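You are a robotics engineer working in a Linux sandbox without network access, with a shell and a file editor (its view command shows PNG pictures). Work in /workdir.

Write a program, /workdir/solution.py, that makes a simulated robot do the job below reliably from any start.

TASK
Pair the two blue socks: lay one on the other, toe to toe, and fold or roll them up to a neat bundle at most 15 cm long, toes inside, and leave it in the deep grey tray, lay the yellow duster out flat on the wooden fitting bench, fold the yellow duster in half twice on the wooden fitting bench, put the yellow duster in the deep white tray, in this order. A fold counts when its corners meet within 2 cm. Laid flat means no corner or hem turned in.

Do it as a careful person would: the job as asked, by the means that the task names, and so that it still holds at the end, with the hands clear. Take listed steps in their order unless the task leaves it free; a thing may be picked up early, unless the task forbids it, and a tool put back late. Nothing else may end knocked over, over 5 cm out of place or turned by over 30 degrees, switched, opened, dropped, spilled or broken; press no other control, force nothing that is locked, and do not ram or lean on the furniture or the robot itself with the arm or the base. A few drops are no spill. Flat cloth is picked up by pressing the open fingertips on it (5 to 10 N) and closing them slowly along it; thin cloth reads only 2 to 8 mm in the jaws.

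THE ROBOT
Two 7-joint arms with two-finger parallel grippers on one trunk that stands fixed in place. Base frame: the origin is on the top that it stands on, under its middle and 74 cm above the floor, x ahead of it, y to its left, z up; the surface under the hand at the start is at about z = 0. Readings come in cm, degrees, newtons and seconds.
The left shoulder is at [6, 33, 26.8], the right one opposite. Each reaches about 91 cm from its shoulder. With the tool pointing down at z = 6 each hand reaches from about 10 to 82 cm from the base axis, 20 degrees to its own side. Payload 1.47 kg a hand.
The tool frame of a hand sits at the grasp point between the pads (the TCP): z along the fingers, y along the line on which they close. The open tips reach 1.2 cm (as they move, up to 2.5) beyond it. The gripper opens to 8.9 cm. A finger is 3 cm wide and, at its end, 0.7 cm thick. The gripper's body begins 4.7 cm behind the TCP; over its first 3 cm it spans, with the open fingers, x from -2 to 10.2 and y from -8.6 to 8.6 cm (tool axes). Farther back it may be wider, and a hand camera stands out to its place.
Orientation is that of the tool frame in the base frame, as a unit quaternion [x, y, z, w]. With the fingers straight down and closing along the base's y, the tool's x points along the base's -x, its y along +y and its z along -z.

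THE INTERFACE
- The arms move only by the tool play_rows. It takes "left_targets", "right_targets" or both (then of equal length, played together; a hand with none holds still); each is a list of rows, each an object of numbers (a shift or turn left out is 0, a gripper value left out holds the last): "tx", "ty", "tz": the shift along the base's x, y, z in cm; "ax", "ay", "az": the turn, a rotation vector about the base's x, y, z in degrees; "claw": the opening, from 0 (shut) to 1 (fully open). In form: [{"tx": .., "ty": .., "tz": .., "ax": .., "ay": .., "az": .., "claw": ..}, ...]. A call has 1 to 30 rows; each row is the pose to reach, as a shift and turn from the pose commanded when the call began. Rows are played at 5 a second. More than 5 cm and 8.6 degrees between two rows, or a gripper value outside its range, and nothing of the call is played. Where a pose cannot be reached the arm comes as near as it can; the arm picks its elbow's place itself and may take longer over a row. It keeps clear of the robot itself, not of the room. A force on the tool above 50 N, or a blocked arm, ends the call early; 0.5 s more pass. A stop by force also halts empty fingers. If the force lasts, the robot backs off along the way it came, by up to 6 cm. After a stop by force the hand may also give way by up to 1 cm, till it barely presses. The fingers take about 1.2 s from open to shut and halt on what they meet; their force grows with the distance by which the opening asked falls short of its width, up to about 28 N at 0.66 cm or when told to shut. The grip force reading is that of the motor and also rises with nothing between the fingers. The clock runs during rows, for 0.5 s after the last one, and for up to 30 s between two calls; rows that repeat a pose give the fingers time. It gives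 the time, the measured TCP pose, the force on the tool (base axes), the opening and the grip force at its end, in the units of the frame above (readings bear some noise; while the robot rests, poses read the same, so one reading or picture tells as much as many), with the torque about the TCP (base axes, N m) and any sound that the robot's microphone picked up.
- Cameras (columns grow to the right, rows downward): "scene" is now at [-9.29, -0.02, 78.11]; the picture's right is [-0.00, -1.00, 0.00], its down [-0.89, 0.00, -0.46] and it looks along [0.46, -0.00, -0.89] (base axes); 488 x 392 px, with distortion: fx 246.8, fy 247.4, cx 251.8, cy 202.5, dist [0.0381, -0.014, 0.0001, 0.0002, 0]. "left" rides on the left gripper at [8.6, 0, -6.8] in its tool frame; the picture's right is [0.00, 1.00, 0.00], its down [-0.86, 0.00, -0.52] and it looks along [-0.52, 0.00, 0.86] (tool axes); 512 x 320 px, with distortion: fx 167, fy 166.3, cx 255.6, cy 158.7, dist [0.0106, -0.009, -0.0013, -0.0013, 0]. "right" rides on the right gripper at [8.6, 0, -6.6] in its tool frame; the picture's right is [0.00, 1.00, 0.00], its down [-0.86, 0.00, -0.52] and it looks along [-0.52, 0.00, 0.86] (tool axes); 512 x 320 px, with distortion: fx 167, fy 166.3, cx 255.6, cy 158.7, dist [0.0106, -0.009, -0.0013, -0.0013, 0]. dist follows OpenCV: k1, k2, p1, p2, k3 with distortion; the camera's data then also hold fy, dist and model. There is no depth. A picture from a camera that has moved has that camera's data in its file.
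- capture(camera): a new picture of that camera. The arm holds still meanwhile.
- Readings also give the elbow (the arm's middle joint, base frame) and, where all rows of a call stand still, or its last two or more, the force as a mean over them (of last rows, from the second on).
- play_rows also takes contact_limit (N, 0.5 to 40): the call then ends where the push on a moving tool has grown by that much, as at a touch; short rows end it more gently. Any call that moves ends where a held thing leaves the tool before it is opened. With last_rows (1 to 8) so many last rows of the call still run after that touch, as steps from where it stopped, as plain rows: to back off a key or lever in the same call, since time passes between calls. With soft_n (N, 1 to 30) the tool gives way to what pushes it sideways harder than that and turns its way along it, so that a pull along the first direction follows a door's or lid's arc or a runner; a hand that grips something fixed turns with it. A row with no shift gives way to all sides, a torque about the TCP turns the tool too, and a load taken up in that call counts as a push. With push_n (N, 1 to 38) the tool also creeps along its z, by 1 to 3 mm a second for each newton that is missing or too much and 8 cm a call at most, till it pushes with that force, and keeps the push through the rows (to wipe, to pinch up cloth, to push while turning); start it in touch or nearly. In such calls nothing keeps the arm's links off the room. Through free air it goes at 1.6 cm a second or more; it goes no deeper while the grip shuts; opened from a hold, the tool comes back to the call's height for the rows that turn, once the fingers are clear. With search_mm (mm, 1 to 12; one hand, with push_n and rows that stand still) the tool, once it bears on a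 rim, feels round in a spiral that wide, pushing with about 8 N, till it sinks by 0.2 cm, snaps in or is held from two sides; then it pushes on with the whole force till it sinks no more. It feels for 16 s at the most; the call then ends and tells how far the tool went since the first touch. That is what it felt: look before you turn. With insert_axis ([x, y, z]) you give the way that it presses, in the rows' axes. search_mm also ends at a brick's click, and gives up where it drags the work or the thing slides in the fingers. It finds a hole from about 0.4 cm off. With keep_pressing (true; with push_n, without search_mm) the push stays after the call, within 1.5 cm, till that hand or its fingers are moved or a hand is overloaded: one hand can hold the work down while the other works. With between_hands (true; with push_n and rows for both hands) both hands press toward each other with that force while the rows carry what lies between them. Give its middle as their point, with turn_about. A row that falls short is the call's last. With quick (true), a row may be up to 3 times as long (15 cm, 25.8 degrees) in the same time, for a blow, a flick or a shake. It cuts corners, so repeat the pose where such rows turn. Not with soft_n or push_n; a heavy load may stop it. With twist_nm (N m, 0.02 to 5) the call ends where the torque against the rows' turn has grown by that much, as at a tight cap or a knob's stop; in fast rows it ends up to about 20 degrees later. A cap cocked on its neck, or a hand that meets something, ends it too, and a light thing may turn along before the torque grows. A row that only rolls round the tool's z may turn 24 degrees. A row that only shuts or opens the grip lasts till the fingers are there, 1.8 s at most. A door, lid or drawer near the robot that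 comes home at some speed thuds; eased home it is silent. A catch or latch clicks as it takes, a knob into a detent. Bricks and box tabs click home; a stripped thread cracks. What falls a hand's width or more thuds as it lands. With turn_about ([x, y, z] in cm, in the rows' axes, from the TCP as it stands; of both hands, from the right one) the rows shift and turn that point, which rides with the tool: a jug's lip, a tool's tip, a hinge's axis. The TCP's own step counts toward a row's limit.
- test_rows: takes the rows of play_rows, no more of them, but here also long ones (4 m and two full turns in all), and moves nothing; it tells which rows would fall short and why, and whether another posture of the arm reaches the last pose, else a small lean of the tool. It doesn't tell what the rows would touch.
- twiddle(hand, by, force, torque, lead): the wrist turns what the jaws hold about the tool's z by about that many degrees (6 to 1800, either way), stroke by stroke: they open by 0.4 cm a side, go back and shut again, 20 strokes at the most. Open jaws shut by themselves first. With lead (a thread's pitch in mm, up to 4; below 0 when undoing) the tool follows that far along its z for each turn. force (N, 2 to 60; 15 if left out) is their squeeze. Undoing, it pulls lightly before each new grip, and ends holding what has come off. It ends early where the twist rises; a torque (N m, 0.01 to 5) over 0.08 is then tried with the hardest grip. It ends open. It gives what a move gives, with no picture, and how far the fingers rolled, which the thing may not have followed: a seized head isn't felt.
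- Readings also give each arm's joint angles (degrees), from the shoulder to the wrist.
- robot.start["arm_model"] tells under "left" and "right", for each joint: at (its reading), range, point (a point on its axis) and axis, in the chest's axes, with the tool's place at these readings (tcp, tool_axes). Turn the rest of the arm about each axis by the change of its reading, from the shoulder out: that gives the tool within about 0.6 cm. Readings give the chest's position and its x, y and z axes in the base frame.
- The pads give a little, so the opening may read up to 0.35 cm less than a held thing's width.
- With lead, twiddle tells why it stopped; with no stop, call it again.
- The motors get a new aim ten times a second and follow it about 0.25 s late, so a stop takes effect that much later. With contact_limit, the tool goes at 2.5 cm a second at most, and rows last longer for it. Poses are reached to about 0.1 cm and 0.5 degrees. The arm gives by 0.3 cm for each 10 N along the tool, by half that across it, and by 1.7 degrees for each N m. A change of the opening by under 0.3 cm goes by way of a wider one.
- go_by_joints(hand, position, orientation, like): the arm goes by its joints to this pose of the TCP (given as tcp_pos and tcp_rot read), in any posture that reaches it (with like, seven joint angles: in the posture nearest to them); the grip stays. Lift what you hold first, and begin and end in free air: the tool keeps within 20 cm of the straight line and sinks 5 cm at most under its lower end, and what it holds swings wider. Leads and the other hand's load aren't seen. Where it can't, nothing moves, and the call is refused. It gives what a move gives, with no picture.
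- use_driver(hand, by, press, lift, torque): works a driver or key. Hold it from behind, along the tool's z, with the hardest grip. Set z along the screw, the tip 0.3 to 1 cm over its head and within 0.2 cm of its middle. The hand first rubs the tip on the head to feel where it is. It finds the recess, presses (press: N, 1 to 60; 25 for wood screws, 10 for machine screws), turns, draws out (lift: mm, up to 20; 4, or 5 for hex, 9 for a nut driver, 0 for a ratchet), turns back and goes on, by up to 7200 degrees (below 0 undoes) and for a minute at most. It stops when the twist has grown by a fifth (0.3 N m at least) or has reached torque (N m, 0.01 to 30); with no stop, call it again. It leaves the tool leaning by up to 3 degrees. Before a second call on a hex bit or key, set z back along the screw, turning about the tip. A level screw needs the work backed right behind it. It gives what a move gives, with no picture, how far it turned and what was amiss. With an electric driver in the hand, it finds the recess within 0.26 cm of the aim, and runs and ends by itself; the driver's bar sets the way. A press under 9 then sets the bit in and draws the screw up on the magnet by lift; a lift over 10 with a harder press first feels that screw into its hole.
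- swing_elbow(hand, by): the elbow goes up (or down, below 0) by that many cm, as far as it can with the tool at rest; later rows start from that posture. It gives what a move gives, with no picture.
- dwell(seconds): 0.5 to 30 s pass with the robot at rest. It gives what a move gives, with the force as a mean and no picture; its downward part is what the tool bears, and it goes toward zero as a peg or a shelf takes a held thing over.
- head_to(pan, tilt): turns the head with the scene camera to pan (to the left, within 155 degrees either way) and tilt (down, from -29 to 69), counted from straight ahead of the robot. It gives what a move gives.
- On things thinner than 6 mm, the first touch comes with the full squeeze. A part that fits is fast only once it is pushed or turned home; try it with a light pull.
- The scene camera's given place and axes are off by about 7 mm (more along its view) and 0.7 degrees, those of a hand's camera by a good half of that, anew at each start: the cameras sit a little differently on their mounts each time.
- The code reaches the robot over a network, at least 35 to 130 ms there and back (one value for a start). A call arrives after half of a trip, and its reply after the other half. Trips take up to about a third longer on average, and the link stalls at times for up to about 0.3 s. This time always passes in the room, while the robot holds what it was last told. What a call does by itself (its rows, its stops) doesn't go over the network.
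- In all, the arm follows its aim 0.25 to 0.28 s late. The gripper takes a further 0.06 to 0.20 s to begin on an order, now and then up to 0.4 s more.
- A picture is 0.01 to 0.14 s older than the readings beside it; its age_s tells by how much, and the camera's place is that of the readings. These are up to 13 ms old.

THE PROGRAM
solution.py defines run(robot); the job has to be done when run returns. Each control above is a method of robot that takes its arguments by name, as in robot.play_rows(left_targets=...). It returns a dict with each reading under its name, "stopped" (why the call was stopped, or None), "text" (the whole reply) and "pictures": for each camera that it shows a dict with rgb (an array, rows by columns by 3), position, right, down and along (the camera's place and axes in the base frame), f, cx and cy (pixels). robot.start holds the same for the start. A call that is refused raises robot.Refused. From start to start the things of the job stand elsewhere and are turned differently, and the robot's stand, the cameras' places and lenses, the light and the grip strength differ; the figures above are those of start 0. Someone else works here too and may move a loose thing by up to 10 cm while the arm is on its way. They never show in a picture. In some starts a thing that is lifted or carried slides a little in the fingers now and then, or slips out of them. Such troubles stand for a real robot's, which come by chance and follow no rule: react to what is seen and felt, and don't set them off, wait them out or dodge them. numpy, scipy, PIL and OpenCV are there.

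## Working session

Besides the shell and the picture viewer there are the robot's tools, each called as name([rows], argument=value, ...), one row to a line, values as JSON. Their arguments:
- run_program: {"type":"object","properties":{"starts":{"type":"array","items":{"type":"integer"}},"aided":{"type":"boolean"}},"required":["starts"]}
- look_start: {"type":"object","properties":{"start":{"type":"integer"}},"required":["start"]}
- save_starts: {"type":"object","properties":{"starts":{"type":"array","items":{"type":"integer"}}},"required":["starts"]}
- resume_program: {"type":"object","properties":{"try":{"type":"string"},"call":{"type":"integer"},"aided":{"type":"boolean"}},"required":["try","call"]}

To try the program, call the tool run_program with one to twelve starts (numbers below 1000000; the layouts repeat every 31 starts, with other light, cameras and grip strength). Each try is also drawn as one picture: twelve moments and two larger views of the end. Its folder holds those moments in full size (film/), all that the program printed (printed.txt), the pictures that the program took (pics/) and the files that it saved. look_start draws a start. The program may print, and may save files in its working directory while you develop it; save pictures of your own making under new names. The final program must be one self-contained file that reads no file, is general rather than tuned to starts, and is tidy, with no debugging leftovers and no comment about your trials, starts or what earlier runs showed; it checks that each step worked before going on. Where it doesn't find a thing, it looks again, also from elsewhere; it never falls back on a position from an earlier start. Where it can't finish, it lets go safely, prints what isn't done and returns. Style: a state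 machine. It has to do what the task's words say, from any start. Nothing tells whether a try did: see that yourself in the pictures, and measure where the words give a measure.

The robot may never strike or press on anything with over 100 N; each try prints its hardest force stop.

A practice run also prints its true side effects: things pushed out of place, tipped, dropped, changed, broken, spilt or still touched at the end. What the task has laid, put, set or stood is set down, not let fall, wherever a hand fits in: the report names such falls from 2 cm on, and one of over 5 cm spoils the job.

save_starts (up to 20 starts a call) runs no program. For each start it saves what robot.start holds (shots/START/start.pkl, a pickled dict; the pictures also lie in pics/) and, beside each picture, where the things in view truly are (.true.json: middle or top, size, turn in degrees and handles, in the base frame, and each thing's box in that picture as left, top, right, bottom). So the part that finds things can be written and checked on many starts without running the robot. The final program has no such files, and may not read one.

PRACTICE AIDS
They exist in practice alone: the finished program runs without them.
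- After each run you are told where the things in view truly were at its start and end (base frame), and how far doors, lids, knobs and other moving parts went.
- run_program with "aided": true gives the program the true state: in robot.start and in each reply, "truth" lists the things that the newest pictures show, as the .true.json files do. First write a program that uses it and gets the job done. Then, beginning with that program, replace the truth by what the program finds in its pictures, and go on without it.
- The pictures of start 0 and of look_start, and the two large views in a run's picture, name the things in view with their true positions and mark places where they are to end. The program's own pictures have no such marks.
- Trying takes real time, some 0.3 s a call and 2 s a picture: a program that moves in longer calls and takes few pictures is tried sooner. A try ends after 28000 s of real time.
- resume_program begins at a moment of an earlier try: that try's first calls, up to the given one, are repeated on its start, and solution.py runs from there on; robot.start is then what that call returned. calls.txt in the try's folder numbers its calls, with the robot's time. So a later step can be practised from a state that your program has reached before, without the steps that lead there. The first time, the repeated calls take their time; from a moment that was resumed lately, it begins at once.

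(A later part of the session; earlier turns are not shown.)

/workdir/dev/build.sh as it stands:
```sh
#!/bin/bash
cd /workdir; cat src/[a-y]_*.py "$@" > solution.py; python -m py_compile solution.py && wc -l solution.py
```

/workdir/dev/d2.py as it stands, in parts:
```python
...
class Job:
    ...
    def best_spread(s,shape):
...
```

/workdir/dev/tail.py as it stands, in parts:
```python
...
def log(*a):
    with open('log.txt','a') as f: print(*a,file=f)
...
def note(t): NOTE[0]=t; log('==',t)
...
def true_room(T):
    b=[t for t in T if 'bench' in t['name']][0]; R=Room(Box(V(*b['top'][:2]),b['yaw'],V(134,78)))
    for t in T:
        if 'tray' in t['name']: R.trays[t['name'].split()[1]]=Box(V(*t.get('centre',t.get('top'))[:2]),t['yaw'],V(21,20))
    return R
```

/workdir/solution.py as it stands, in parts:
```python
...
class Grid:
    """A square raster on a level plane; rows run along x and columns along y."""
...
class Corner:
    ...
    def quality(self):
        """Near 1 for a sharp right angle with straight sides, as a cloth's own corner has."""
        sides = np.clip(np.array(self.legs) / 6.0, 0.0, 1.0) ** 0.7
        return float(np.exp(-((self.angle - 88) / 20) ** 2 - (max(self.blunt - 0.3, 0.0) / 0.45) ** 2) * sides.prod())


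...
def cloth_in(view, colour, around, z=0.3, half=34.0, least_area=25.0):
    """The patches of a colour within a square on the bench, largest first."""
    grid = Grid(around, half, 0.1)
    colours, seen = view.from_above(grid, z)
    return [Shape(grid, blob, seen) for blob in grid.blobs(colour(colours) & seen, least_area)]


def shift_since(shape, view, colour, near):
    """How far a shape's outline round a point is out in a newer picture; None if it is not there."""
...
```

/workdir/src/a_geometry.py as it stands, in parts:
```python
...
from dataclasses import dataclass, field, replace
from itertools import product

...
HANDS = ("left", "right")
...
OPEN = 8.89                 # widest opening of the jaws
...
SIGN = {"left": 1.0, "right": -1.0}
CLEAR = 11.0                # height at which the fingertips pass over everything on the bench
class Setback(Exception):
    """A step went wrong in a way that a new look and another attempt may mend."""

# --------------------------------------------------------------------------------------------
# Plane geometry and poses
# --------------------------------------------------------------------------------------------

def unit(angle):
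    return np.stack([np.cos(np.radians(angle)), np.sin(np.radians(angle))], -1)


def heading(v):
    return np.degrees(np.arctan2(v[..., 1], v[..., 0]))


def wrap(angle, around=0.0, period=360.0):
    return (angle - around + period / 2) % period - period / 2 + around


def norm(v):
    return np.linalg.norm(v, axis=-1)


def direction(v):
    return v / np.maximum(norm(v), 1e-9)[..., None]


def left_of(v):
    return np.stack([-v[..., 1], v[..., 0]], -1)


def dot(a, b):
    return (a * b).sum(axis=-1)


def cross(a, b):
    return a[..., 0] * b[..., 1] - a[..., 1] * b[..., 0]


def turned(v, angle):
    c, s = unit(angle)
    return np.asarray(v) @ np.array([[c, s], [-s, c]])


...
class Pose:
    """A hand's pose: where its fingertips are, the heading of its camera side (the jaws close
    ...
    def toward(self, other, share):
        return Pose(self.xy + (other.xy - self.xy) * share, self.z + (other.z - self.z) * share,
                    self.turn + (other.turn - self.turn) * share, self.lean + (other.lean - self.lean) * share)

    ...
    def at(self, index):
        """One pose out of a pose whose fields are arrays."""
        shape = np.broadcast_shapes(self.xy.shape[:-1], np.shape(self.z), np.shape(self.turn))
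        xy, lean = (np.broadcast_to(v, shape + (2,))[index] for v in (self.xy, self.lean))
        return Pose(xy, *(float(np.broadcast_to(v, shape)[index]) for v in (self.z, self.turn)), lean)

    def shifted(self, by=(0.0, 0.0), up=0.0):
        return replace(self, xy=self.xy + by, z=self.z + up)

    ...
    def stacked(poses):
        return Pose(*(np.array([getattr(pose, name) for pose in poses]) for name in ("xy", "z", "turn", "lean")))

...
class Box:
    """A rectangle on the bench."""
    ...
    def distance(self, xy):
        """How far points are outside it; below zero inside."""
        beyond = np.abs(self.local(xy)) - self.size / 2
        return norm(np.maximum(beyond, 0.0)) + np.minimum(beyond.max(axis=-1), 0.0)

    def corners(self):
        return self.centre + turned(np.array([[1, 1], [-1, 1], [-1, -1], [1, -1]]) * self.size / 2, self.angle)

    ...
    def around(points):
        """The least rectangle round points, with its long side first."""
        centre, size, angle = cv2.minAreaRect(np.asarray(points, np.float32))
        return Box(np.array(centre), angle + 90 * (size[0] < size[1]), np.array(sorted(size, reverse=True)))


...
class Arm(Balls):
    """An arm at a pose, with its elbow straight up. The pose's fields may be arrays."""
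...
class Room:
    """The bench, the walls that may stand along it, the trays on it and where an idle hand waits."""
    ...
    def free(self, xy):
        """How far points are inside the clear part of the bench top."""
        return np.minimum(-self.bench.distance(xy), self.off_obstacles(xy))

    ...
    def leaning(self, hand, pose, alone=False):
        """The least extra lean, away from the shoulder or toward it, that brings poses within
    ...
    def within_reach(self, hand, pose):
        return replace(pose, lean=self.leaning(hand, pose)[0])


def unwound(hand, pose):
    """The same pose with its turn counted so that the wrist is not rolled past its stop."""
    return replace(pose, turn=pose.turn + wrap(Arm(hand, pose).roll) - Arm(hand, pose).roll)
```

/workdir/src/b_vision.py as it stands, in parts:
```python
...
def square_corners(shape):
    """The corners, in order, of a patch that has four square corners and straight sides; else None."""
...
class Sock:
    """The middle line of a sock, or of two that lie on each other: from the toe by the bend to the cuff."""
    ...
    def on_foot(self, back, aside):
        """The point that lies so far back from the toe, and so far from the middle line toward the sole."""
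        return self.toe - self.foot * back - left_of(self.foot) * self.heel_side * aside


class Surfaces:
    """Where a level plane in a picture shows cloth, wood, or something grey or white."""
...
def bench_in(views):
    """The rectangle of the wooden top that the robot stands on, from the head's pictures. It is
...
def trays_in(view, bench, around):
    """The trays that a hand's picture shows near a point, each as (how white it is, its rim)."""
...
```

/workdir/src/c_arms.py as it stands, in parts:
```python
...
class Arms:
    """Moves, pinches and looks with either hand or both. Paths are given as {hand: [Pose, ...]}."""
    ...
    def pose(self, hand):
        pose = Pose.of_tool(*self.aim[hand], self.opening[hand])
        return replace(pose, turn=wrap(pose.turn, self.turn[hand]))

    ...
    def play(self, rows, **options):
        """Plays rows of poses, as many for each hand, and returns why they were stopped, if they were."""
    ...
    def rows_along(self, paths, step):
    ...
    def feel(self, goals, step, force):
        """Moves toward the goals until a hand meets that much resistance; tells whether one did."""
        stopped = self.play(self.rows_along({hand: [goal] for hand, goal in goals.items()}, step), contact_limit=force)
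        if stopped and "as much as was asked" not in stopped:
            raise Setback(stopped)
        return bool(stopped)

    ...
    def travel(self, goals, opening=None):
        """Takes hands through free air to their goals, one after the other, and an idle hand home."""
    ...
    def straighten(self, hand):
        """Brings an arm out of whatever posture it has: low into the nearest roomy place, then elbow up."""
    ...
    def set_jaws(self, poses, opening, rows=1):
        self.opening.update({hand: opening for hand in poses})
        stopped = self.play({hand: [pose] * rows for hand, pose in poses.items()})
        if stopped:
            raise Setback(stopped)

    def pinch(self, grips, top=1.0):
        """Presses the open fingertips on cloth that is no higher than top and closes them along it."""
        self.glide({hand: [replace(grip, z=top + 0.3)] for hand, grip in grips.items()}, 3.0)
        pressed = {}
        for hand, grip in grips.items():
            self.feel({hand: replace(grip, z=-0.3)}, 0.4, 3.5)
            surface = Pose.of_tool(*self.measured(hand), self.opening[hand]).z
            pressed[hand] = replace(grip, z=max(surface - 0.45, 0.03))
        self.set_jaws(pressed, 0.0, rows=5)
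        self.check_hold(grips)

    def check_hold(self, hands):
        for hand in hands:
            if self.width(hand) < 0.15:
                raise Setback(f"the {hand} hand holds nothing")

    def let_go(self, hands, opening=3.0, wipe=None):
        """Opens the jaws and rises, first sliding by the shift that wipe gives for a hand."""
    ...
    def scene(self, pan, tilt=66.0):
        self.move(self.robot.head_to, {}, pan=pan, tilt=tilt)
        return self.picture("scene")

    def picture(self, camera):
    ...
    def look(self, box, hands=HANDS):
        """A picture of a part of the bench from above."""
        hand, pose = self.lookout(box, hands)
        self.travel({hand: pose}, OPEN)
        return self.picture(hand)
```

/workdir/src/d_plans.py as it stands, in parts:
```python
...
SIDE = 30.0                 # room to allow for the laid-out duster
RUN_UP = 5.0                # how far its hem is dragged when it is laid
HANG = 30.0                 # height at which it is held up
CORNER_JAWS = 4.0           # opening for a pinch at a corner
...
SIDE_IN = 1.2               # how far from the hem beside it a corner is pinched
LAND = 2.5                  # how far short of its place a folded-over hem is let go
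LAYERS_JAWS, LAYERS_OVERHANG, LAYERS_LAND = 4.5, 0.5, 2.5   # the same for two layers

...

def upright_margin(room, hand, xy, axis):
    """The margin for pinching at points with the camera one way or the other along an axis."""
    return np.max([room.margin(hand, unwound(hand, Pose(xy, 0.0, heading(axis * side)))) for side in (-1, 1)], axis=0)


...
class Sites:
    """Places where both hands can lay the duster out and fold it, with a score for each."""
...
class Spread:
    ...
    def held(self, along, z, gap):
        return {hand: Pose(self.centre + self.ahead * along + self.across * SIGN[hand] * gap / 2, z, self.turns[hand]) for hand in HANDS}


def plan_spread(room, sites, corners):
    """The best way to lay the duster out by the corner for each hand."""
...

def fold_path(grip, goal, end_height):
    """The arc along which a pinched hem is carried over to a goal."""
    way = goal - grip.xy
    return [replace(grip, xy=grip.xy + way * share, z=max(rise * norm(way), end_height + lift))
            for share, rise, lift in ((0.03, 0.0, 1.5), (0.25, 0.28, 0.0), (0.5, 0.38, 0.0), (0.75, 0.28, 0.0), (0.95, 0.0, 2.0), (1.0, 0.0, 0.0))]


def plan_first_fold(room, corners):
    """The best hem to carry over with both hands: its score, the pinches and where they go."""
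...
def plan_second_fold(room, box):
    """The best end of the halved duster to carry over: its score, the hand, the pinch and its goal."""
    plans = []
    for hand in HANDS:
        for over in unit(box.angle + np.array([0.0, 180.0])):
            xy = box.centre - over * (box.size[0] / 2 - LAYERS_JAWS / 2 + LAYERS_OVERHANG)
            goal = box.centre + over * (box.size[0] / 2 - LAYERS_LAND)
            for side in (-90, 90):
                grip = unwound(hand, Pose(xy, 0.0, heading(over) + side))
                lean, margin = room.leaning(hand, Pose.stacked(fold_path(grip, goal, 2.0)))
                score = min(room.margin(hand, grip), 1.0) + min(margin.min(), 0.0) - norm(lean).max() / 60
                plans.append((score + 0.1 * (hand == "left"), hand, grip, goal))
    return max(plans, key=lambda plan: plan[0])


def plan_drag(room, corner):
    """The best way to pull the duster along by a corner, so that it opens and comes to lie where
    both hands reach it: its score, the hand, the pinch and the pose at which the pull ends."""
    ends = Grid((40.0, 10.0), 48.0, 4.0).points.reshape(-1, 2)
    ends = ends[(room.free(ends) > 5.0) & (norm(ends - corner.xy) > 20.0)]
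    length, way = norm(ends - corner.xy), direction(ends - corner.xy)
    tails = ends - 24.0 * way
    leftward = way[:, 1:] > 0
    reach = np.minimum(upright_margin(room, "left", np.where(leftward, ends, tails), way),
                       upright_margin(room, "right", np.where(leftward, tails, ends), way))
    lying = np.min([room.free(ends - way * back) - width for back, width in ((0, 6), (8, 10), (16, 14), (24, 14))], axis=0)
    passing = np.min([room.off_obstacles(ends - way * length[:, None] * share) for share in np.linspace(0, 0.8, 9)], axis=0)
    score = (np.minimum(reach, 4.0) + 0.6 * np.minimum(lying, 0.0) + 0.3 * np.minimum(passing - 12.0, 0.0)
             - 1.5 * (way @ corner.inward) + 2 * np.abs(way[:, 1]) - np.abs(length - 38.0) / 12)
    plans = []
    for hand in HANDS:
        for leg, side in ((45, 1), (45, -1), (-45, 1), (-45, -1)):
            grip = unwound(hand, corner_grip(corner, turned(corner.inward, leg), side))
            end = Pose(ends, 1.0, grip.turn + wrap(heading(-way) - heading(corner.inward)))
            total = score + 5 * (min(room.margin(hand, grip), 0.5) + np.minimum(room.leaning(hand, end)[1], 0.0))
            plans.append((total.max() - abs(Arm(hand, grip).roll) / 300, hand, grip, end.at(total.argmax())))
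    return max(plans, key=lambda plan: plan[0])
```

View /workdir/view/a.png

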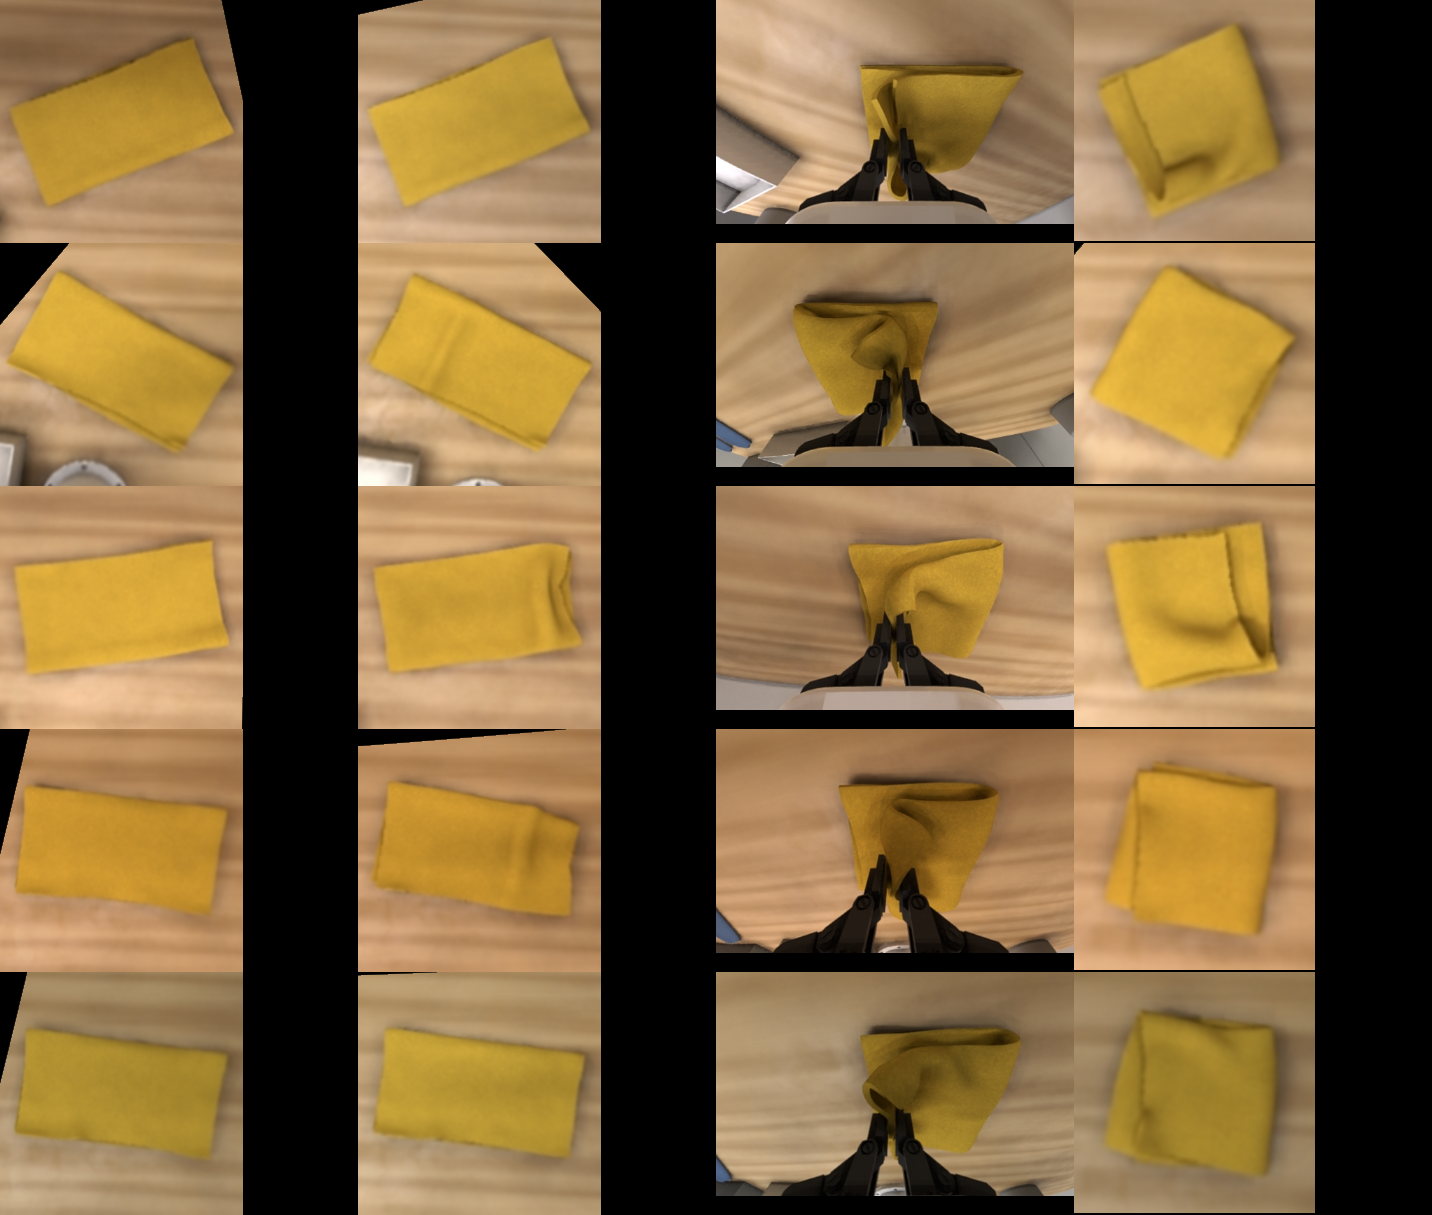

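```bash
cd /workdir; python - <<'E'
p='src/d_plans.py'; s=open(p).read()
s=s.replace("LAND = 2.5  ","LAND = 3.8  ").replace("LAYERS_JAWS, LAYERS_OVERHANG, LAYERS_LAND = 4.5, 0.5, 2.5 ","LAYERS_JAWS, LAYERS_OVERHANG, LAYERS_LAND = 6.5, -1.0, 5.0 ")
s=s.replace('''def upright_margin(room, hand, xy, axis):''','''def path_score(room, hand, grip, path):
    """How well one arm can pinch and then follow a path: zero at best."""
    lean, margin = room.leaning(hand, Pose.stacked(path), alone=True)
    return 3 * min(room.margin(hand, grip, alone=True) - 1.0, 0.0) + 3 * min(margin.min(), 0.0) - norm(lean).max() / 30


def upright_margin(room, hand, xy, axis):''')
s=s.replace('''                lean, margin = room.leaning(hand, Pose.stacked(fold_path(grip, goal, 2.0)))
                score = min(room.margin(hand, grip), 1.0) + min(margin.min(), 0.0) - norm(lean).max() / 60
''','''                score = path_score(room, hand, grip, fold_path(grip, goal, 2.0))
''')
s=s.replace("5 * (min(room.margin(hand, grip), 0.5) + np.minimum(room.leaning(hand, end)[1], 0.0))","5 * (min(room.margin(hand, grip, alone=True), 0.5) + np.minimum(room.leaning(hand, end, alone=True)[1], 0.0))")
s+='''

# --------------------------------------------------------------------------------------------
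# Plans for the socks and the trays
# --------------------------------------------------------------------------------------------

TOE_GRIP = (3.9, 2.7)       # back from the toe and toward the sole: the sock hangs straight from there
TOE_JAWS, TOES_JAWS, HEELS_JAWS = 3.0, 4.5, 5.5
LAY_BIAS = 3.0              # angle by which a sock is laid away from its heel's side
TOES_SHORT, HEELS_SHORT = 9.0, 4.0      # how far short of the cuffs the folded-over ends are let go


def hanging_path(grip, rise, place, lay):
    """Peels a sock off the bench along one heading, and lays it down along another with its held end at a place."""
    up = [(1, 4, 5), (9, 12, 15), (22, 25, 30), (32, 37, 45)]
    down = [(35, 37, 45), (35, 35.5, 45), (20, 21.5, 35), (7, 8.5, 25), (0, 1.2, 20)]
    return [Pose(start.xy + unit(way) * along, z, start.turn, unit(way) * lean)
            for start, way, steps in ((grip, rise, up), (place, lay, down)) for along, z, lean in steps]


def plan_stack(room, socks):
    """The best way to lay one sock on the other: its score, the hand, the upper sock and the pinch."""
    plans = []
    for hand, side, (upper, lower) in product(HANDS, (-90, 90), (socks, socks[::-1])):
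        grip = unwound(hand, Pose(upper.on_foot(*TOE_GRIP), 0.0, heading(upper.chord) + side))
        score = path_score(room, hand, grip, stack_path(grip, upper, lower)) + min(room.free(lower.shape.outline).min(), 6.0) / 2
        plans.append((score - abs(Arm(hand, grip).roll) / 300, hand, upper, lower, grip))
    return max(plans, key=lambda plan: plan[0])


def stack_path(grip, upper, lower):
    place = Pose(lower.on_foot(*TOE_GRIP), 0.0, grip.turn + wrap(heading(lower.chord) - heading(upper.chord)))
    return hanging_path(grip, heading(upper.chord), place, heading(lower.chord) - lower.heel_side * LAY_BIAS)


def plan_flap(room, xy, closing, goal, height):
    """The best hand and pinch to carry the cloth at a point over to a goal."""
    grips = [(hand, unwound(hand, Pose(xy, 0.0, heading(closing) + side))) for hand in HANDS for side in (-90, 90)]
    return max(grips, key=lambda g: path_score(room, *g, fold_path(g[1], goal, height)) - abs(Arm(*g).roll) / 300)


def plan_place(room, hand, tray, slack):
    """The best pose for setting something down square in a tray, and its score."""
    steps = np.linspace(-slack, slack, 5)
    dx, dy, turn, tilt = (v.ravel() for v in np.meshgrid(steps, steps, tray.angle + np.arange(4) * 90.0, np.arange(-25.0, 26.0, 5.0)))
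    poses = unwound(hand, Pose(tray.centre + turned(np.c_[dx, dy], tray.angle), 1.0, turn, unit(turn) * tilt[:, None]))
    margin = np.minimum(room.margin(hand, poses, alone=True), room.margin(hand, poses.shifted(up=CLEAR), alone=True))
    score = 3 * np.minimum(margin - 0.5, 0.0) - np.abs(tilt) / 10 - np.hypot(dx, dy) / 3 - np.abs(Arm(hand, poses).roll) / 300
    return score.max(), poses.at(score.argmax())


def plan_stow(room, centre, closing, tray, slack):
    """The best hand and pinch to take something by its middle to a tray."""
    plans = []
    for hand, side in product(HANDS, (-90, 90)):
        grip = unwound(hand, Pose(centre, 0.0, heading(closing) + side))
        score = path_score(room, hand, grip, [grip.shifted(up=CLEAR)]) + plan_place(room, hand, tray, slack)[0]
        plans.append((score - abs(Arm(hand, grip).roll) / 300, hand, grip))
    return max(plans, key=lambda plan: plan[0])[1:]
'''
open(p,'w').write(s)
p='src/c_arms.py'; s=open(p).read()
s=s.replace("def pinch(self, grips, top=1.0):","def pinch(self, grips, top=1.0, press=0.45):").replace("surface - 0.45","surface - press")
s=s.replace("stopped = self.play({hand: [pose] * rows for hand, pose in poses.items()})","stopped = self.play(self.rows_along({hand: [pose] * rows for hand, pose in poses.items()}, 4.4))")
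open(p,'w').write(s)
E
cat > src/e_job.py <<'E'


# --------------------------------------------------------------------------------------------
# The job
# --------------------------------------------------------------------------------------------

COLOUR = {"socks": is_blue, "duster": is_yellow}
FOLD_HEIGHT, LAYERS_HEIGHT = 1.8, 2.6
SQUEEZE = {"socks": 1.0, "duster": 0.6}


class Job:
    """The state machine. Each state looks, acts and returns the next state."""

    def __init__(self, robot):
        self.arms = Arms(robot)
        self.room = None
        self.places = {}        # the box round each cloth where it was seen last
        self.sites = None
        self.leg = None         # direction from the socks' heels to their cuffs
        self.flat = None        # the laid-out duster's corners

    # Finding things ---------------------------------------------------------------------------

    def patches(self, view, name, around, half=45.0):
        return [shape for shape in cloth_in(view, COLOUR[name], around, half=half) if self.room.bench.distance(shape.centre) < 3.0]

    def find(self, name):
        """The patches of a cloth, all of it in view of a hand's camera."""
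        place = self.places[name]
        for _ in range(4):
            shapes = self.patches(self.arms.look(replace(place, size=place.size + 5.0)), name, place.centre)
            if not shapes:
                place = self.search(name)
                continue
            outline = np.vstack([shape.outline for shape in shapes])
            place = self.places[name] = Box.around(outline)
            if all(shape.whole for shape in shapes):
                return shapes
            cut = np.vstack([shape.outline[shape.unseen] for shape in shapes])
            place = Box.around(np.vstack([outline, cut + 8.0 * direction(cut - place.centre)]))
        raise Setback(f"no clear view of the {name}")

    def search(self, name, views=()):
        """Roughly where a cloth is: from the head's pictures, else from a hand that goes over the bench."""
        bench = self.room.bench
        if not views:
            self.arms.travel({})
            views = [self.arms.scene(pan) for pan in PANS]
        tiles = (self.arms.look(Box(bench.centre + unit(bench.angle) * along, bench.angle, np.array([30.0, 50.0])))
                 for along in (45.0, -45.0, 15.0, -15.0))
        for group in chain([views], ([tile] for tile in tiles)):
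            outlines = [shape.outline for view in group for shape in self.patches(view, name, bench.centre, 80.0)]
            if outlines:
                return Box.around(np.vstack(outlines))
        raise Setback(f"the {name} cannot be found")

    def find_trays(self, views=()):
        """Looks at the places where the bench has not been seen bare until both trays are found."""
        self.room.trays, found = {}, []
        grid = Grid(self.room.bench.centre, 80.0, 1.0)
        unseen = self.room.free(grid.points) > 0
        for _ in range(10):
            for view in views:
                surfaces = Surfaces(view, grid, 0.0)
                unseen &= ~ndimage.binary_opening(surfaces.wood | surfaces.cloth)
            spot = grid.points.reshape(-1, 2)[ndimage.distance_transform_edt(unseen).argmax()]
            views = [self.arms.look(Box(spot, 0.0, np.full(2, TRAY_SIDE)))]
            unseen &= norm(grid.points - spot) > 3.0
            for whiteness, tray in trays_in(views[0], self.room.bench, spot):
                if norm(tray.centre - spot) < 16.0 and all(norm(tray.centre - known.centre) > 12.0 for _, known in found):
                    found.append((whiteness, tray))
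                    unseen &= tray.distance(grid.points) > 1.0
            if len(found) >= 2:
                found.sort(key=lambda entry: entry[0])
                self.room.trays = {"grey": found[0][1], "white": found[-1][1]}
                return
        raise Setback("the trays cannot be found")

    def tray_again(self, view, name):
        """Finds a tray anew in a picture; tells how far it is from where it was, or None if it is not there."""
        old = self.room.trays[name]
        trays = [tray for whiteness, tray in trays_in(view, self.room.bench, old.centre)
                 if norm(tray.centre - old.centre) < 14.0 and whiteness * (1 if name == "white" else -1) > -1.0]
        if not trays:
            return None
        self.room.trays[name] = min(trays, key=lambda tray: norm(tray.centre - old.centre))
        return norm(self.room.trays[name].centre - old.centre)

    # Handling ---------------------------------------------------------------------------------

    def take(self, name, shape, grips, opening, top=1.0, press=0.45):
        """Pinches a cloth after a close look from over each grip; returns the grips as corrected by it."""
        self.arms.travel(grips, opening)
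        shifts = {hand: shift_since(shape, self.arms.picture(hand), COLOUR[name], grip.xy) for hand, grip in grips.items()}
        if any(shift is None for shift in shifts.values()):
            raise Setback(f"the {name} moved")
        grips = {hand: grip.shifted(shifts[hand]) for hand, grip in grips.items()}
        self.arms.pinch(grips, top, press)
        return grips

    def fold_over(self, name, shape, hand, grip, goal, opening, height, top, press=0.45):
        grip = self.take(name, shape, {hand: grip}, opening, top, press)[hand]
        self.arms.glide({hand: fold_path(grip, goal, height)}, 2.5)
        self.arms.check_hold([hand])
        self.arms.let_go([hand], 4.0)

    def stow(self, name, closing, tray_name, slack):
        """Gathers a folded cloth across its middle, sets it down in a tray and smooths it out again."""
        if self.tray_again(self.arms.look(self.room.trays[tray_name]), tray_name) is None:
            self.find_trays()
        shape = self.find(name)[0]
        hand, grip = plan_stow(self.room, shape.box.centre, closing, self.room.trays[tray_name], slack)
        self.take(name, shape, {hand: grip}, OPEN, 4.0, SQUEEZE[name])
        self.arms.glide({hand: [self.arms.pose(hand).shifted(up=4.0)]}, 1.5)
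        for _ in range(3):
            place = plan_place(self.room, hand, self.room.trays[tray_name], slack)[1]
            self.arms.travel({hand: replace(place, z=15.0)})
            self.arms.check_hold([hand])
            moved = self.tray_again(self.arms.picture(hand), tray_name)
            if moved is None or moved < 2.0:
                break
        self.arms.glide({hand: [replace(place, z=7.0)]}, 2.5)
        self.arms.feel({hand: replace(place, z=TRAY_FLOOR)}, 0.5, 3.0)
        self.arms.let_go([hand], OPEN - 1.0)
        self.places[name] = self.room.trays[tray_name]

    def put_down(self):
        """Lowers whatever the hands hold onto the bench and lets go."""
        holding = [hand for hand in HANDS if self.arms.opening[hand] < 1.0]
        if holding:
            self.arms.feel({hand: replace(self.arms.pose(hand), z=1.5) for hand in holding}, 0.5, 4.0)
            self.arms.let_go(holding, 4.5)

    # States -----------------------------------------------------------------------------------

    def survey(self):
        views = [self.arms.scene(pan) for pan in PANS]
        bench = bench_in(views)
        if bench is None:
            raise Setback("the bench cannot be found")
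        self.room = self.arms.room = Room(bench)
        for hand in HANDS:
            self.arms.straighten(hand)
        self.places = {name: self.search(name, views) for name in COLOUR}
        self.find_trays(views)
        return self.stack_socks

    def stack_socks(self):
        socks = [Sock(shape) for shape in self.find("socks")[:2]]
        _, hand, upper, lower, grip = plan_stack(self.room, socks)
        grip = self.take("socks", upper.shape, {hand: grip}, TOE_JAWS)[hand]
        path = stack_path(grip, upper, lower)
        self.arms.glide({hand: path[:4]}, 3.5)
        self.arms.glide({hand: path[4:5]}, 2.0)
        self.arms.glide({hand: path[5:]}, 2.5)
        self.arms.let_go([hand], TOE_JAWS)
        self.places["socks"] = lower.shape.box
        return self.fold_toes

    def fold_toes(self):
        pair = Sock(self.find("socks")[0])
        self.leg = pair.leg
        goal = pair.cuff - pair.leg * TOES_SHORT
        hand, grip = plan_flap(self.room, pair.on_foot(2.7, 0.0), pair.chord, goal, 2.0)
        self.fold_over("socks", pair.shape, hand, grip, goal, TOES_JAWS, 2.0, 1.8, 0.25)
        self.places["socks"] = Box((pair.bend + pair.cuff) / 2, heading(pair.leg), np.array([24.0, 12.0]))
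        return self.fold_heels

    def fold_heels(self):
        shape = self.find("socks")[0]
        leg = self.leg = unit(wrap(shape.box.angle, heading(self.leg), 180.0))
        along, across = turned(shape.points - shape.centre, -heading(leg)).T
        heels, cuffs = (shape.centre + leg * end(along[np.abs(across) < 1.0]) for end in (np.min, np.max))
        goal = cuffs - leg * HEELS_SHORT
        hand, grip = plan_flap(self.room, heels + leg * 2.8, leg, goal, 3.2)
        self.fold_over("socks", shape, hand, grip, goal, HEELS_JAWS, 3.2, 3.0, 0.25)
        return self.stow_socks

    def stow_socks(self):
        self.stow("socks", left_of(self.leg), "grey", 2.0)
        self.find("socks")
        return self.lay_out

    def lay_out(self):
        shape = self.find("duster")[0]
        self.flat = square_corners(shape)
        if self.flat and shape.area > 780 and shape.box.size[1] > 0.9 * shape.box.size[0]:
            self.shape = shape
            return self.fold_in_half
        self.sites = self.sites or Sites(self.room)
        plan = best_spread(self.room, self.sites, shape)
        if plan:
            self.spread(shape, plan)
        else:
            self.drag(shape)
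        return self.lay_out

    def drag(self, shape):
        plans = [(plan_drag(self.room, corner), corner) for corner in shape.corners() if corner.quality() > 0.02]
        (_, hand, grip, end), _ = max(plans, key=lambda plan: plan[0][0] + 8 * plan[1].quality())
        grip = self.take("duster", shape, {hand: grip}, CORNER_JAWS, 1.5)[hand]
        length, way = norm(end.xy - grip.xy), direction(end.xy - grip.xy)
        self.places["duster"] = Box(end.xy - 14.0 * way, heading(way), np.array([34.0, 26.0]))
        pull = [replace(end, xy=grip.xy + way * along, z=6.0) for along in (10.0, length - 5.0)]
        self.arms.glide({hand: [grip.shifted(up=3.0), *pull, end]}, 3.5)
        self.arms.let_go([hand], CORNER_JAWS + 0.5)

    def spread(self, shape, plan):
        def glide(stages, step):
            self.arms.glide({hand: [stage[hand] for stage in stages] for hand in HANDS}, step)

        grips = self.take("duster", shape, plan.grips, CORNER_JAWS)
        hem = grips["left"].xy - grips["right"].xy
        gap, start, end = norm(hem) - 1.0, -SIDE / 2 - RUN_UP, SIDE / 2 - 1.5
        hang = plan.held(start, HANG, gap)

        def between(share, z):
            middle = sum(grips[hand].toward(hang[hand], share).xy for hand in HANDS) / 2
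            across = unit(heading(hem) + share * wrap(heading(plan.across) - heading(hem)))
            return {hand: Pose(middle + across * SIGN[hand] * gap / 2, z, grips[hand].toward(hang[hand], share).turn) for hand in HANDS}

        self.places["duster"] = Box(plan.centre, heading(plan.ahead), np.full(2, SIDE))
        glide([between(0.0, 3.0), between(0.4, HANG - 5.0), between(0.7, HANG), hang], 3.5)
        self.arms.feel({hand: self.room.within_reach(hand, pose) for hand, pose in plan.held(start, HANG, SIDE + 4.0).items()}, 0.2, 2.5)
        gap = norm(self.arms.pose("left").xy - self.arms.pose("right").xy) - 0.4
        glide([plan.held(start, HANG, gap)], 2.5)
        glide([plan.held(along, z, gap) for along, z in ((start + 3.0, HANG - 4.5), (end - 17.0, 17.0), (end - 3.0, 3.5), (end, 0.9))], 2.5)
        self.arms.let_go(HANDS, CORNER_JAWS + 0.5)

    def fold_in_half(self):
        _, grips, goals = plan_first_fold(self.room, self.flat)
        grips = self.take("duster", self.shape, grips, CORNER_JAWS)
        hem = direction(grips["left"].xy - grips["right"].xy)
        paths = {hand: fold_path(grips[hand], goals[hand], FOLD_HEIGHT) for hand in HANDS}
        self.arms.glide({hand: [pose.shifted(-0.3 * SIGN[hand] * hem) for pose in path[:-1]] + path[-1:] for hand, path in paths.items()}, 2.5)
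        self.arms.let_go(HANDS, CORNER_JAWS + 0.5)
        over = direction(goals["left"] - grips["left"].xy)
        self.places["duster"] = Box(self.shape.centre + 7.0 * over, heading(hem), np.array([SIDE, SIDE / 2]))
        return self.fold_in_quarter

    def fold_in_quarter(self):
        shape = self.find("duster")[0]
        _, hand, grip, goal = plan_second_fold(self.room, shape.box)
        self.fold_over("duster", shape, hand, grip, goal, LAYERS_JAWS, LAYERS_HEIGHT, 1.5, 0.5)
        self.over = direction(goal - grip.xy)
        self.places["duster"] = Box(shape.centre + 7.0 * self.over, shape.box.angle, np.full(2, SIDE / 2))
        return self.stow_duster

    def stow_duster(self):
        self.stow("duster", self.over, "white", 1.0)
        self.find("duster")
        return None
E
python - <<'E'
p='/workdir/src/d_plans.py'; s=open(p).read()
s=s.replace('''def fold_path(''','''def best_spread(room, sites, shape):
    """The best way to lay the duster out by two corners that seem to share a hem; None if there is none."""
    plans = []
    for left, right in permutations([corner for corner in shape.corners() if corner.quality() > 0.2], 2):
        hem = left.xy - right.xy
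        skew = max(abs(wrap(heading(left.inward) - heading(-hem))), abs(wrap(heading(right.inward) - heading(hem))))
        same_side = cross(hem, left.inward) * cross(hem, right.inward) > 0
        if 19 < norm(hem) < 33 and direction(hem)[1] > 0.1 and same_side and skew < 100:
            plan = plan_spread(room, sites, {"left": left, "right": right})
            if plan and plan.score > -14:
                plans.append((plan.score + 10 * left.quality() * right.quality(), plan))
    return max(plans, key=lambda entry: entry[0])[1] if plans else None


def fold_path(''',1)
open(p,'w').write(s)
p='/workdir/src/a_geometry.py'; s=open(p).read()
s=s.replace("from itertools import product","from itertools import chain, permutations, product"); open(p,'w').write(s)
p='/workdir/src/e_job.py'; s=open(p).read()
s=s.replace('COLOUR = {','PANS = (-70.0, 70.0, 0.0)\nCOLOUR = {',1); open(p,'w').write(s)
E
cat > dev/drive.py <<'E'
def drive(r,J,state,limit=14,until=None):
    for _ in range(limit):
        if state is None or state.__name__==until: return state
        note(state.__name__)
        try: state=state()
        except Setback as e: log('SETBACK',e); J.put_down()
        if J.room and state and state.__name__=='stack_socks':
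            R=true_room(r.start['truth']) if 'truth' in r.start else None; log('ROOM',J.room.bench,J.room.trays,R and (J.room.wall_offsets-R.wall_offsets,R.trays))
def quick(r,state):
    """skip the survey: room and places from the truth"""
    J=Job(r); T=r.start.get('truth') or []
    if not any('bench' in t['name'] for t in T): T=r.capture(camera='scene')['truth']
    J.room=J.arms.room=true_room(T)
    for n,k in(('socks','blue'),('duster','yell')):
        pts=[c[:2] for t in T if t['name'].startswith(k) for c in t['own_corners']]
        if pts: J.places[n]=Box.around(np.array(pts))
    return J
E
cat > dev/e13.py <<'E'
def main(r):
    J=Job(r); drive(r,J,J.survey)
E
dev/build.sh dev/tail.py dev/drive.py dev/e13.py; python -m pyflakes solution.py 2>/dev/null | head
```

```text
1415 solution.py
```

run_program(starts=[0,5,13], aided=true)

```text
start 0: the program ran to its end; ended at 198 s after 124 calls; force stops 0; side effects: none; picture: runs/021_start0/film.png
truly, at the start (base frame, cm): blue sock middle [40.0, 58.6, 0.3], its own corners (two of the hem, then the upper outer ends) [[21.9, 63.0, 0.6], [39.4, 50.2, 0.2], [59.4, 60.1, 0.3], [55.7, 66.7, 0.6]], the middle of its top edge [37.2, 59.8, 0.2], 100% lying open; blue sock middle [40.0, 46.9, 0.3], its own corners (two of the hem, then the upper outer ends) [[21.9, 51.3, 0.6], [39.4, 38.5, 0.2], [59.4, 48.4, 0.3], [55.7, 55.0, 0.6]], the middle of its top edge [37.2, 48.1, 0.2], 100% lying open; yellow duster middle [56.2, 32.4, 1.9], its own corners [[65.4, 38.7, 1.5], [64.7, 28.0, 0.3], [45.4, 26.5, 0.5], [60.3, 42.5, 1.5]], 30% lying open; wooden fitting bench top [34.5, -0.5, 0.0], turned -90.0 degrees; deep white tray top [25.5, 9.8, 0.4], turned -34.0 degrees; deep white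 tray middle [25.5, 9.8, 2.3], turned -34.0 degrees; deep grey tray middle [7.2, 54.9, 2.3], turned -92.0 degrees
truly, at the end (base frame, cm): blue sock middle [6.8, 55.9, 2.9], its own corners (two of the hem, then the upper outer ends) [[7.8, 59.8, 1.1], [11.0, 60.7, 3.2], [7.5, 60.2, 1.8], [2.3, 58.0, 0.6]], the middle of its top edge [4.5, 56.5, 3.3], 24% lying open; blue sock middle [7.2, 56.3, 3.0], its own corners (two of the hem, then the upper outer ends) [[5.7, 59.0, 3.1], [11.7, 59.1, 2.2], [7.7, 60.3, 0.6], [5.5, 59.1, 0.5]], the middle of its top edge [3.5, 58.8, 4.5], 26% lying open; yellow duster middle [34.9, -25.1, 0.3], its own corners [[42.9, -6.4, 0.3], [53.5, -32.0, 0.4], [26.8, -43.5, 0.3], [16.2, -18.6, 1.2]], 100% lying open; wooden fitting bench top [34.5, -0.5, 0.0], turned -90.0 degrees; deep white tray top [25.5, 9.8, 0.4], turned -34.0 degrees; deep white tray middle [25.5, 9.8, 2.3], turned -34.0 degrees

start 5: the program ran to its end; ended at 161 s after 135 calls; force stops 0; side effects: none; picture: runs/021_start5/film.png
truly, at the start (base frame, cm): deep grey tray top [45.9, 58.1, 0.4], turned -135.0 degrees; blue sock middle [73.3, 45.0, 0.3], its own corners (two of the hem, then the upper outer ends) [[63.6, 60.9, 0.6], [66.9, 39.5, 0.2], [88.1, 32.3, 0.3], [90.0, 39.6, 0.6]], the middle of its top edge [72.1, 47.8, 0.2], 100% lying open; blue sock middle [65.0, 36.7, 0.3], its own corners (two of the hem, then the upper outer ends) [[55.3, 52.6, 0.6], [58.6, 31.2, 0.2], [79.8, 24.0, 0.3], [81.8, 31.3, 0.6]], the middle of its top edge [63.8, 39.5, 0.2], 100% lying open; yellow duster middle [66.2, 15.0, 1.9], its own corners [[77.2, 12.9, 1.5], [69.1, 5.9, 0.3], [54.4, 18.4, 0.5], [76.2, 19.2, 1.5]], 30%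 lying open; wooden fitting bench top [27.6, 7.1, 0.0], turned -135.0 degrees; deep white tray top [36.6, 14.0, 0.4], turned -48.0 degrees; deep grey tray middle [45.9, 58.1, 2.3], turned -135.0 degrees; deep white tray middle [36.6, 14.0, 2.3], turned -48.0 degrees
truly, at the end (base frame, cm): deep grey tray top [45.9, 58.1, 0.4], turned -135.0 degrees; blue sock middle [73.3, 45.0, 0.3], its own corners (two of the hem, then the upper outer ends) [[63.6, 60.9, 0.6], [66.9, 39.5, 0.2], [88.1, 32.3, 0.3], [90.0, 39.6, 0.6]], the middle of its top edge [72.1, 47.8, 0.2], 100% lying open; blue sock middle [65.0, 36.7, 0.3], its own corners (two of the hem, then the upper outer ends) [[55.3, 52.6, 0.6], [58.6, 31.2, 0.2], [79.8, 24.0, 0.3], [81.8, 31.3, 0.6]], the middle of its top edge [63.8, 39.5, 0.2], 100% lying open; yellow duster middle [66.2, 15.0, 1.9], its own corners [[77.2, 12.9, 1.5], [69.1, 5.9, 0.3], [54.4, 18.4, 0.5], [76.2, 19.2, 1.5]], 30% lying open; wooden fitting bench top [27.6, 7.1, 0.0], turned -135.0 degrees; deep white tray top [36.6, 14.0, 0.4], turned -48.0 degrees; deep grey tray middle [45.9, 58.1, 2.3], turned -135.0 degrees; deep white tray middle [36.6, 14.0, 2.3], turned -48.0 degrees

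start 13: the program ran to its end; ended at 139 s after 136 calls; force stops 0; side effects: none; picture: runs/021_start13/film.png
truly, at the start (base frame, cm): deep grey tray top [5.0, 79.0, 0.4], turned -86.0 degrees; blue sock middle [35.0, 83.6, 0.3], its own corners (two of the hem, then the upper outer ends) [[16.9, 88.0, 0.6], [34.4, 75.2, 0.2], [54.4, 85.1, 0.3], [50.7, 91.7, 0.6]], the middle of its top edge [32.2, 84.8, 0.2], 100% lying open; blue sock middle [35.0, 71.9, 0.3], its own corners (two of the hem, then the upper outer ends) [[16.9, 76.3, 0.6], [34.4, 63.5, 0.2], [54.4, 73.4, 0.3], [50.7, 80.0, 0.6]], the middle of its top edge [32.2, 73.1, 0.2], 100% lying open; yellow duster middle [51.2, 57.4, 1.9], its own corners [[60.4, 63.7, 1.5], [59.7, 53.0, 0.3], [40.4, 51.5, 0.5], [55.3, 67.5, 1.5]], 30% lying open; wooden fitting bench top [29.5, 24.5, 0.0], turned -90.0 degrees; deep white tray middle [6.0, 50.8, 2.3], turned -98.0 degrees
truly, at the end (base frame, cm): deep grey tray top [5.0, 79.0, 0.4], turned -86.0 degrees; blue sock middle [35.0, 83.6, 0.3], its own corners (two of the hem, then the upper outer ends) [[16.9, 88.0, 0.6], [34.4, 75.2, 0.2], [54.4, 85.1, 0.3], [50.7, 91.7, 0.6]], the middle of its top edge [32.2, 84.8, 0.2], 100% lying open; blue sock middle [35.0, 71.9, 0.3], its own corners (two of the hem, then the upper outer ends) [[16.9, 76.3, 0.6], [34.4, 63.5, 0.2], [54.4, 73.4, 0.3], [50.7, 80.0, 0.6]], the middle of its top edge [32.2, 73.1, 0.2], 100% lying open; yellow duster middle [51.2, 57.4, 1.9], its own corners [[60.4, 63.7, 1.5], [59.7, 53.0, 0.3], [40.4, 51.5, 0.5], [55.3, 67.5, 1.5]], 30% lying open; wooden fitting bench top [29.5, 24.5, 0.0], turned -90.0 degrees; deep white tray middle [6.0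, 50.8, 2.3], turned -98.0 degrees; deep grey tray middle [5.0, 79.0, 2.3], turned -86.0 degrees
```

```bash
cd /workdir; ls; ls src dev runs | head -120; wc -l src/*
```

```text
__pycache__
dev
pics
runs
shots
solution.py
src
start0
view
dev:
base.py
build.sh
calib.pkl
calib_fit.py
cam.py
d1.py
d2.py
drive.py
e1.py
e10.py
e11.py
e12.py
e13.py
e2.py
e3.py
e4.py
e5.py
e6.py
e7.py
e8.py
e9.py
kin.py
lay.py
lays.py
lc.sh
lg.sh
sheet.py
t1.py
tail.py
v_all.py
v_lays.py
v_look.py
v_sites.py

runs:
004_start0
005_start0
005_start31
005_start4
005_start62
006_start13
006_start3
007_start0
007_start124
007_start155
007_start186
007_start217
007_start248
007_start279
007_start31
007_start310
007_start341
007_start62
007_start93
008_start0
008_start124
008_start155
008_start186
008_start217
008_start31
008_start62
008_start93
009_start0
009_start124
009_start155
009_start186
009_start217
009_start31
009_start62
009_start93
010_start126
010_start157
010_start188
010_start2
010_start219
010_start250
010_start281
010_start312
010_start33
010_start343
010_start64
010_start95
011_start19
012_start2
014_start250
014_start64
015_start224
015_start7
016_start100
016_start131
016_start162
016_start193
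016_start224
016_start255
016_start286
016_start317
016_start348
016_start38
016_start69
016_start7
017_start7
018_start0
018_start10
018_start13
018_start14
018_start16
018_start2
018_start25
018_start27
018_start38
018_start4
018_start8
018_start9
019_start27
020_start0
020_start13
020_start27
020_start5
021_start0
  277 src/a_geometry.py
  330 src/b_vision.py
  236 src/c_arms.py
  253 src/d_plans.py
  254 src/e_job.py
 1350 total
```

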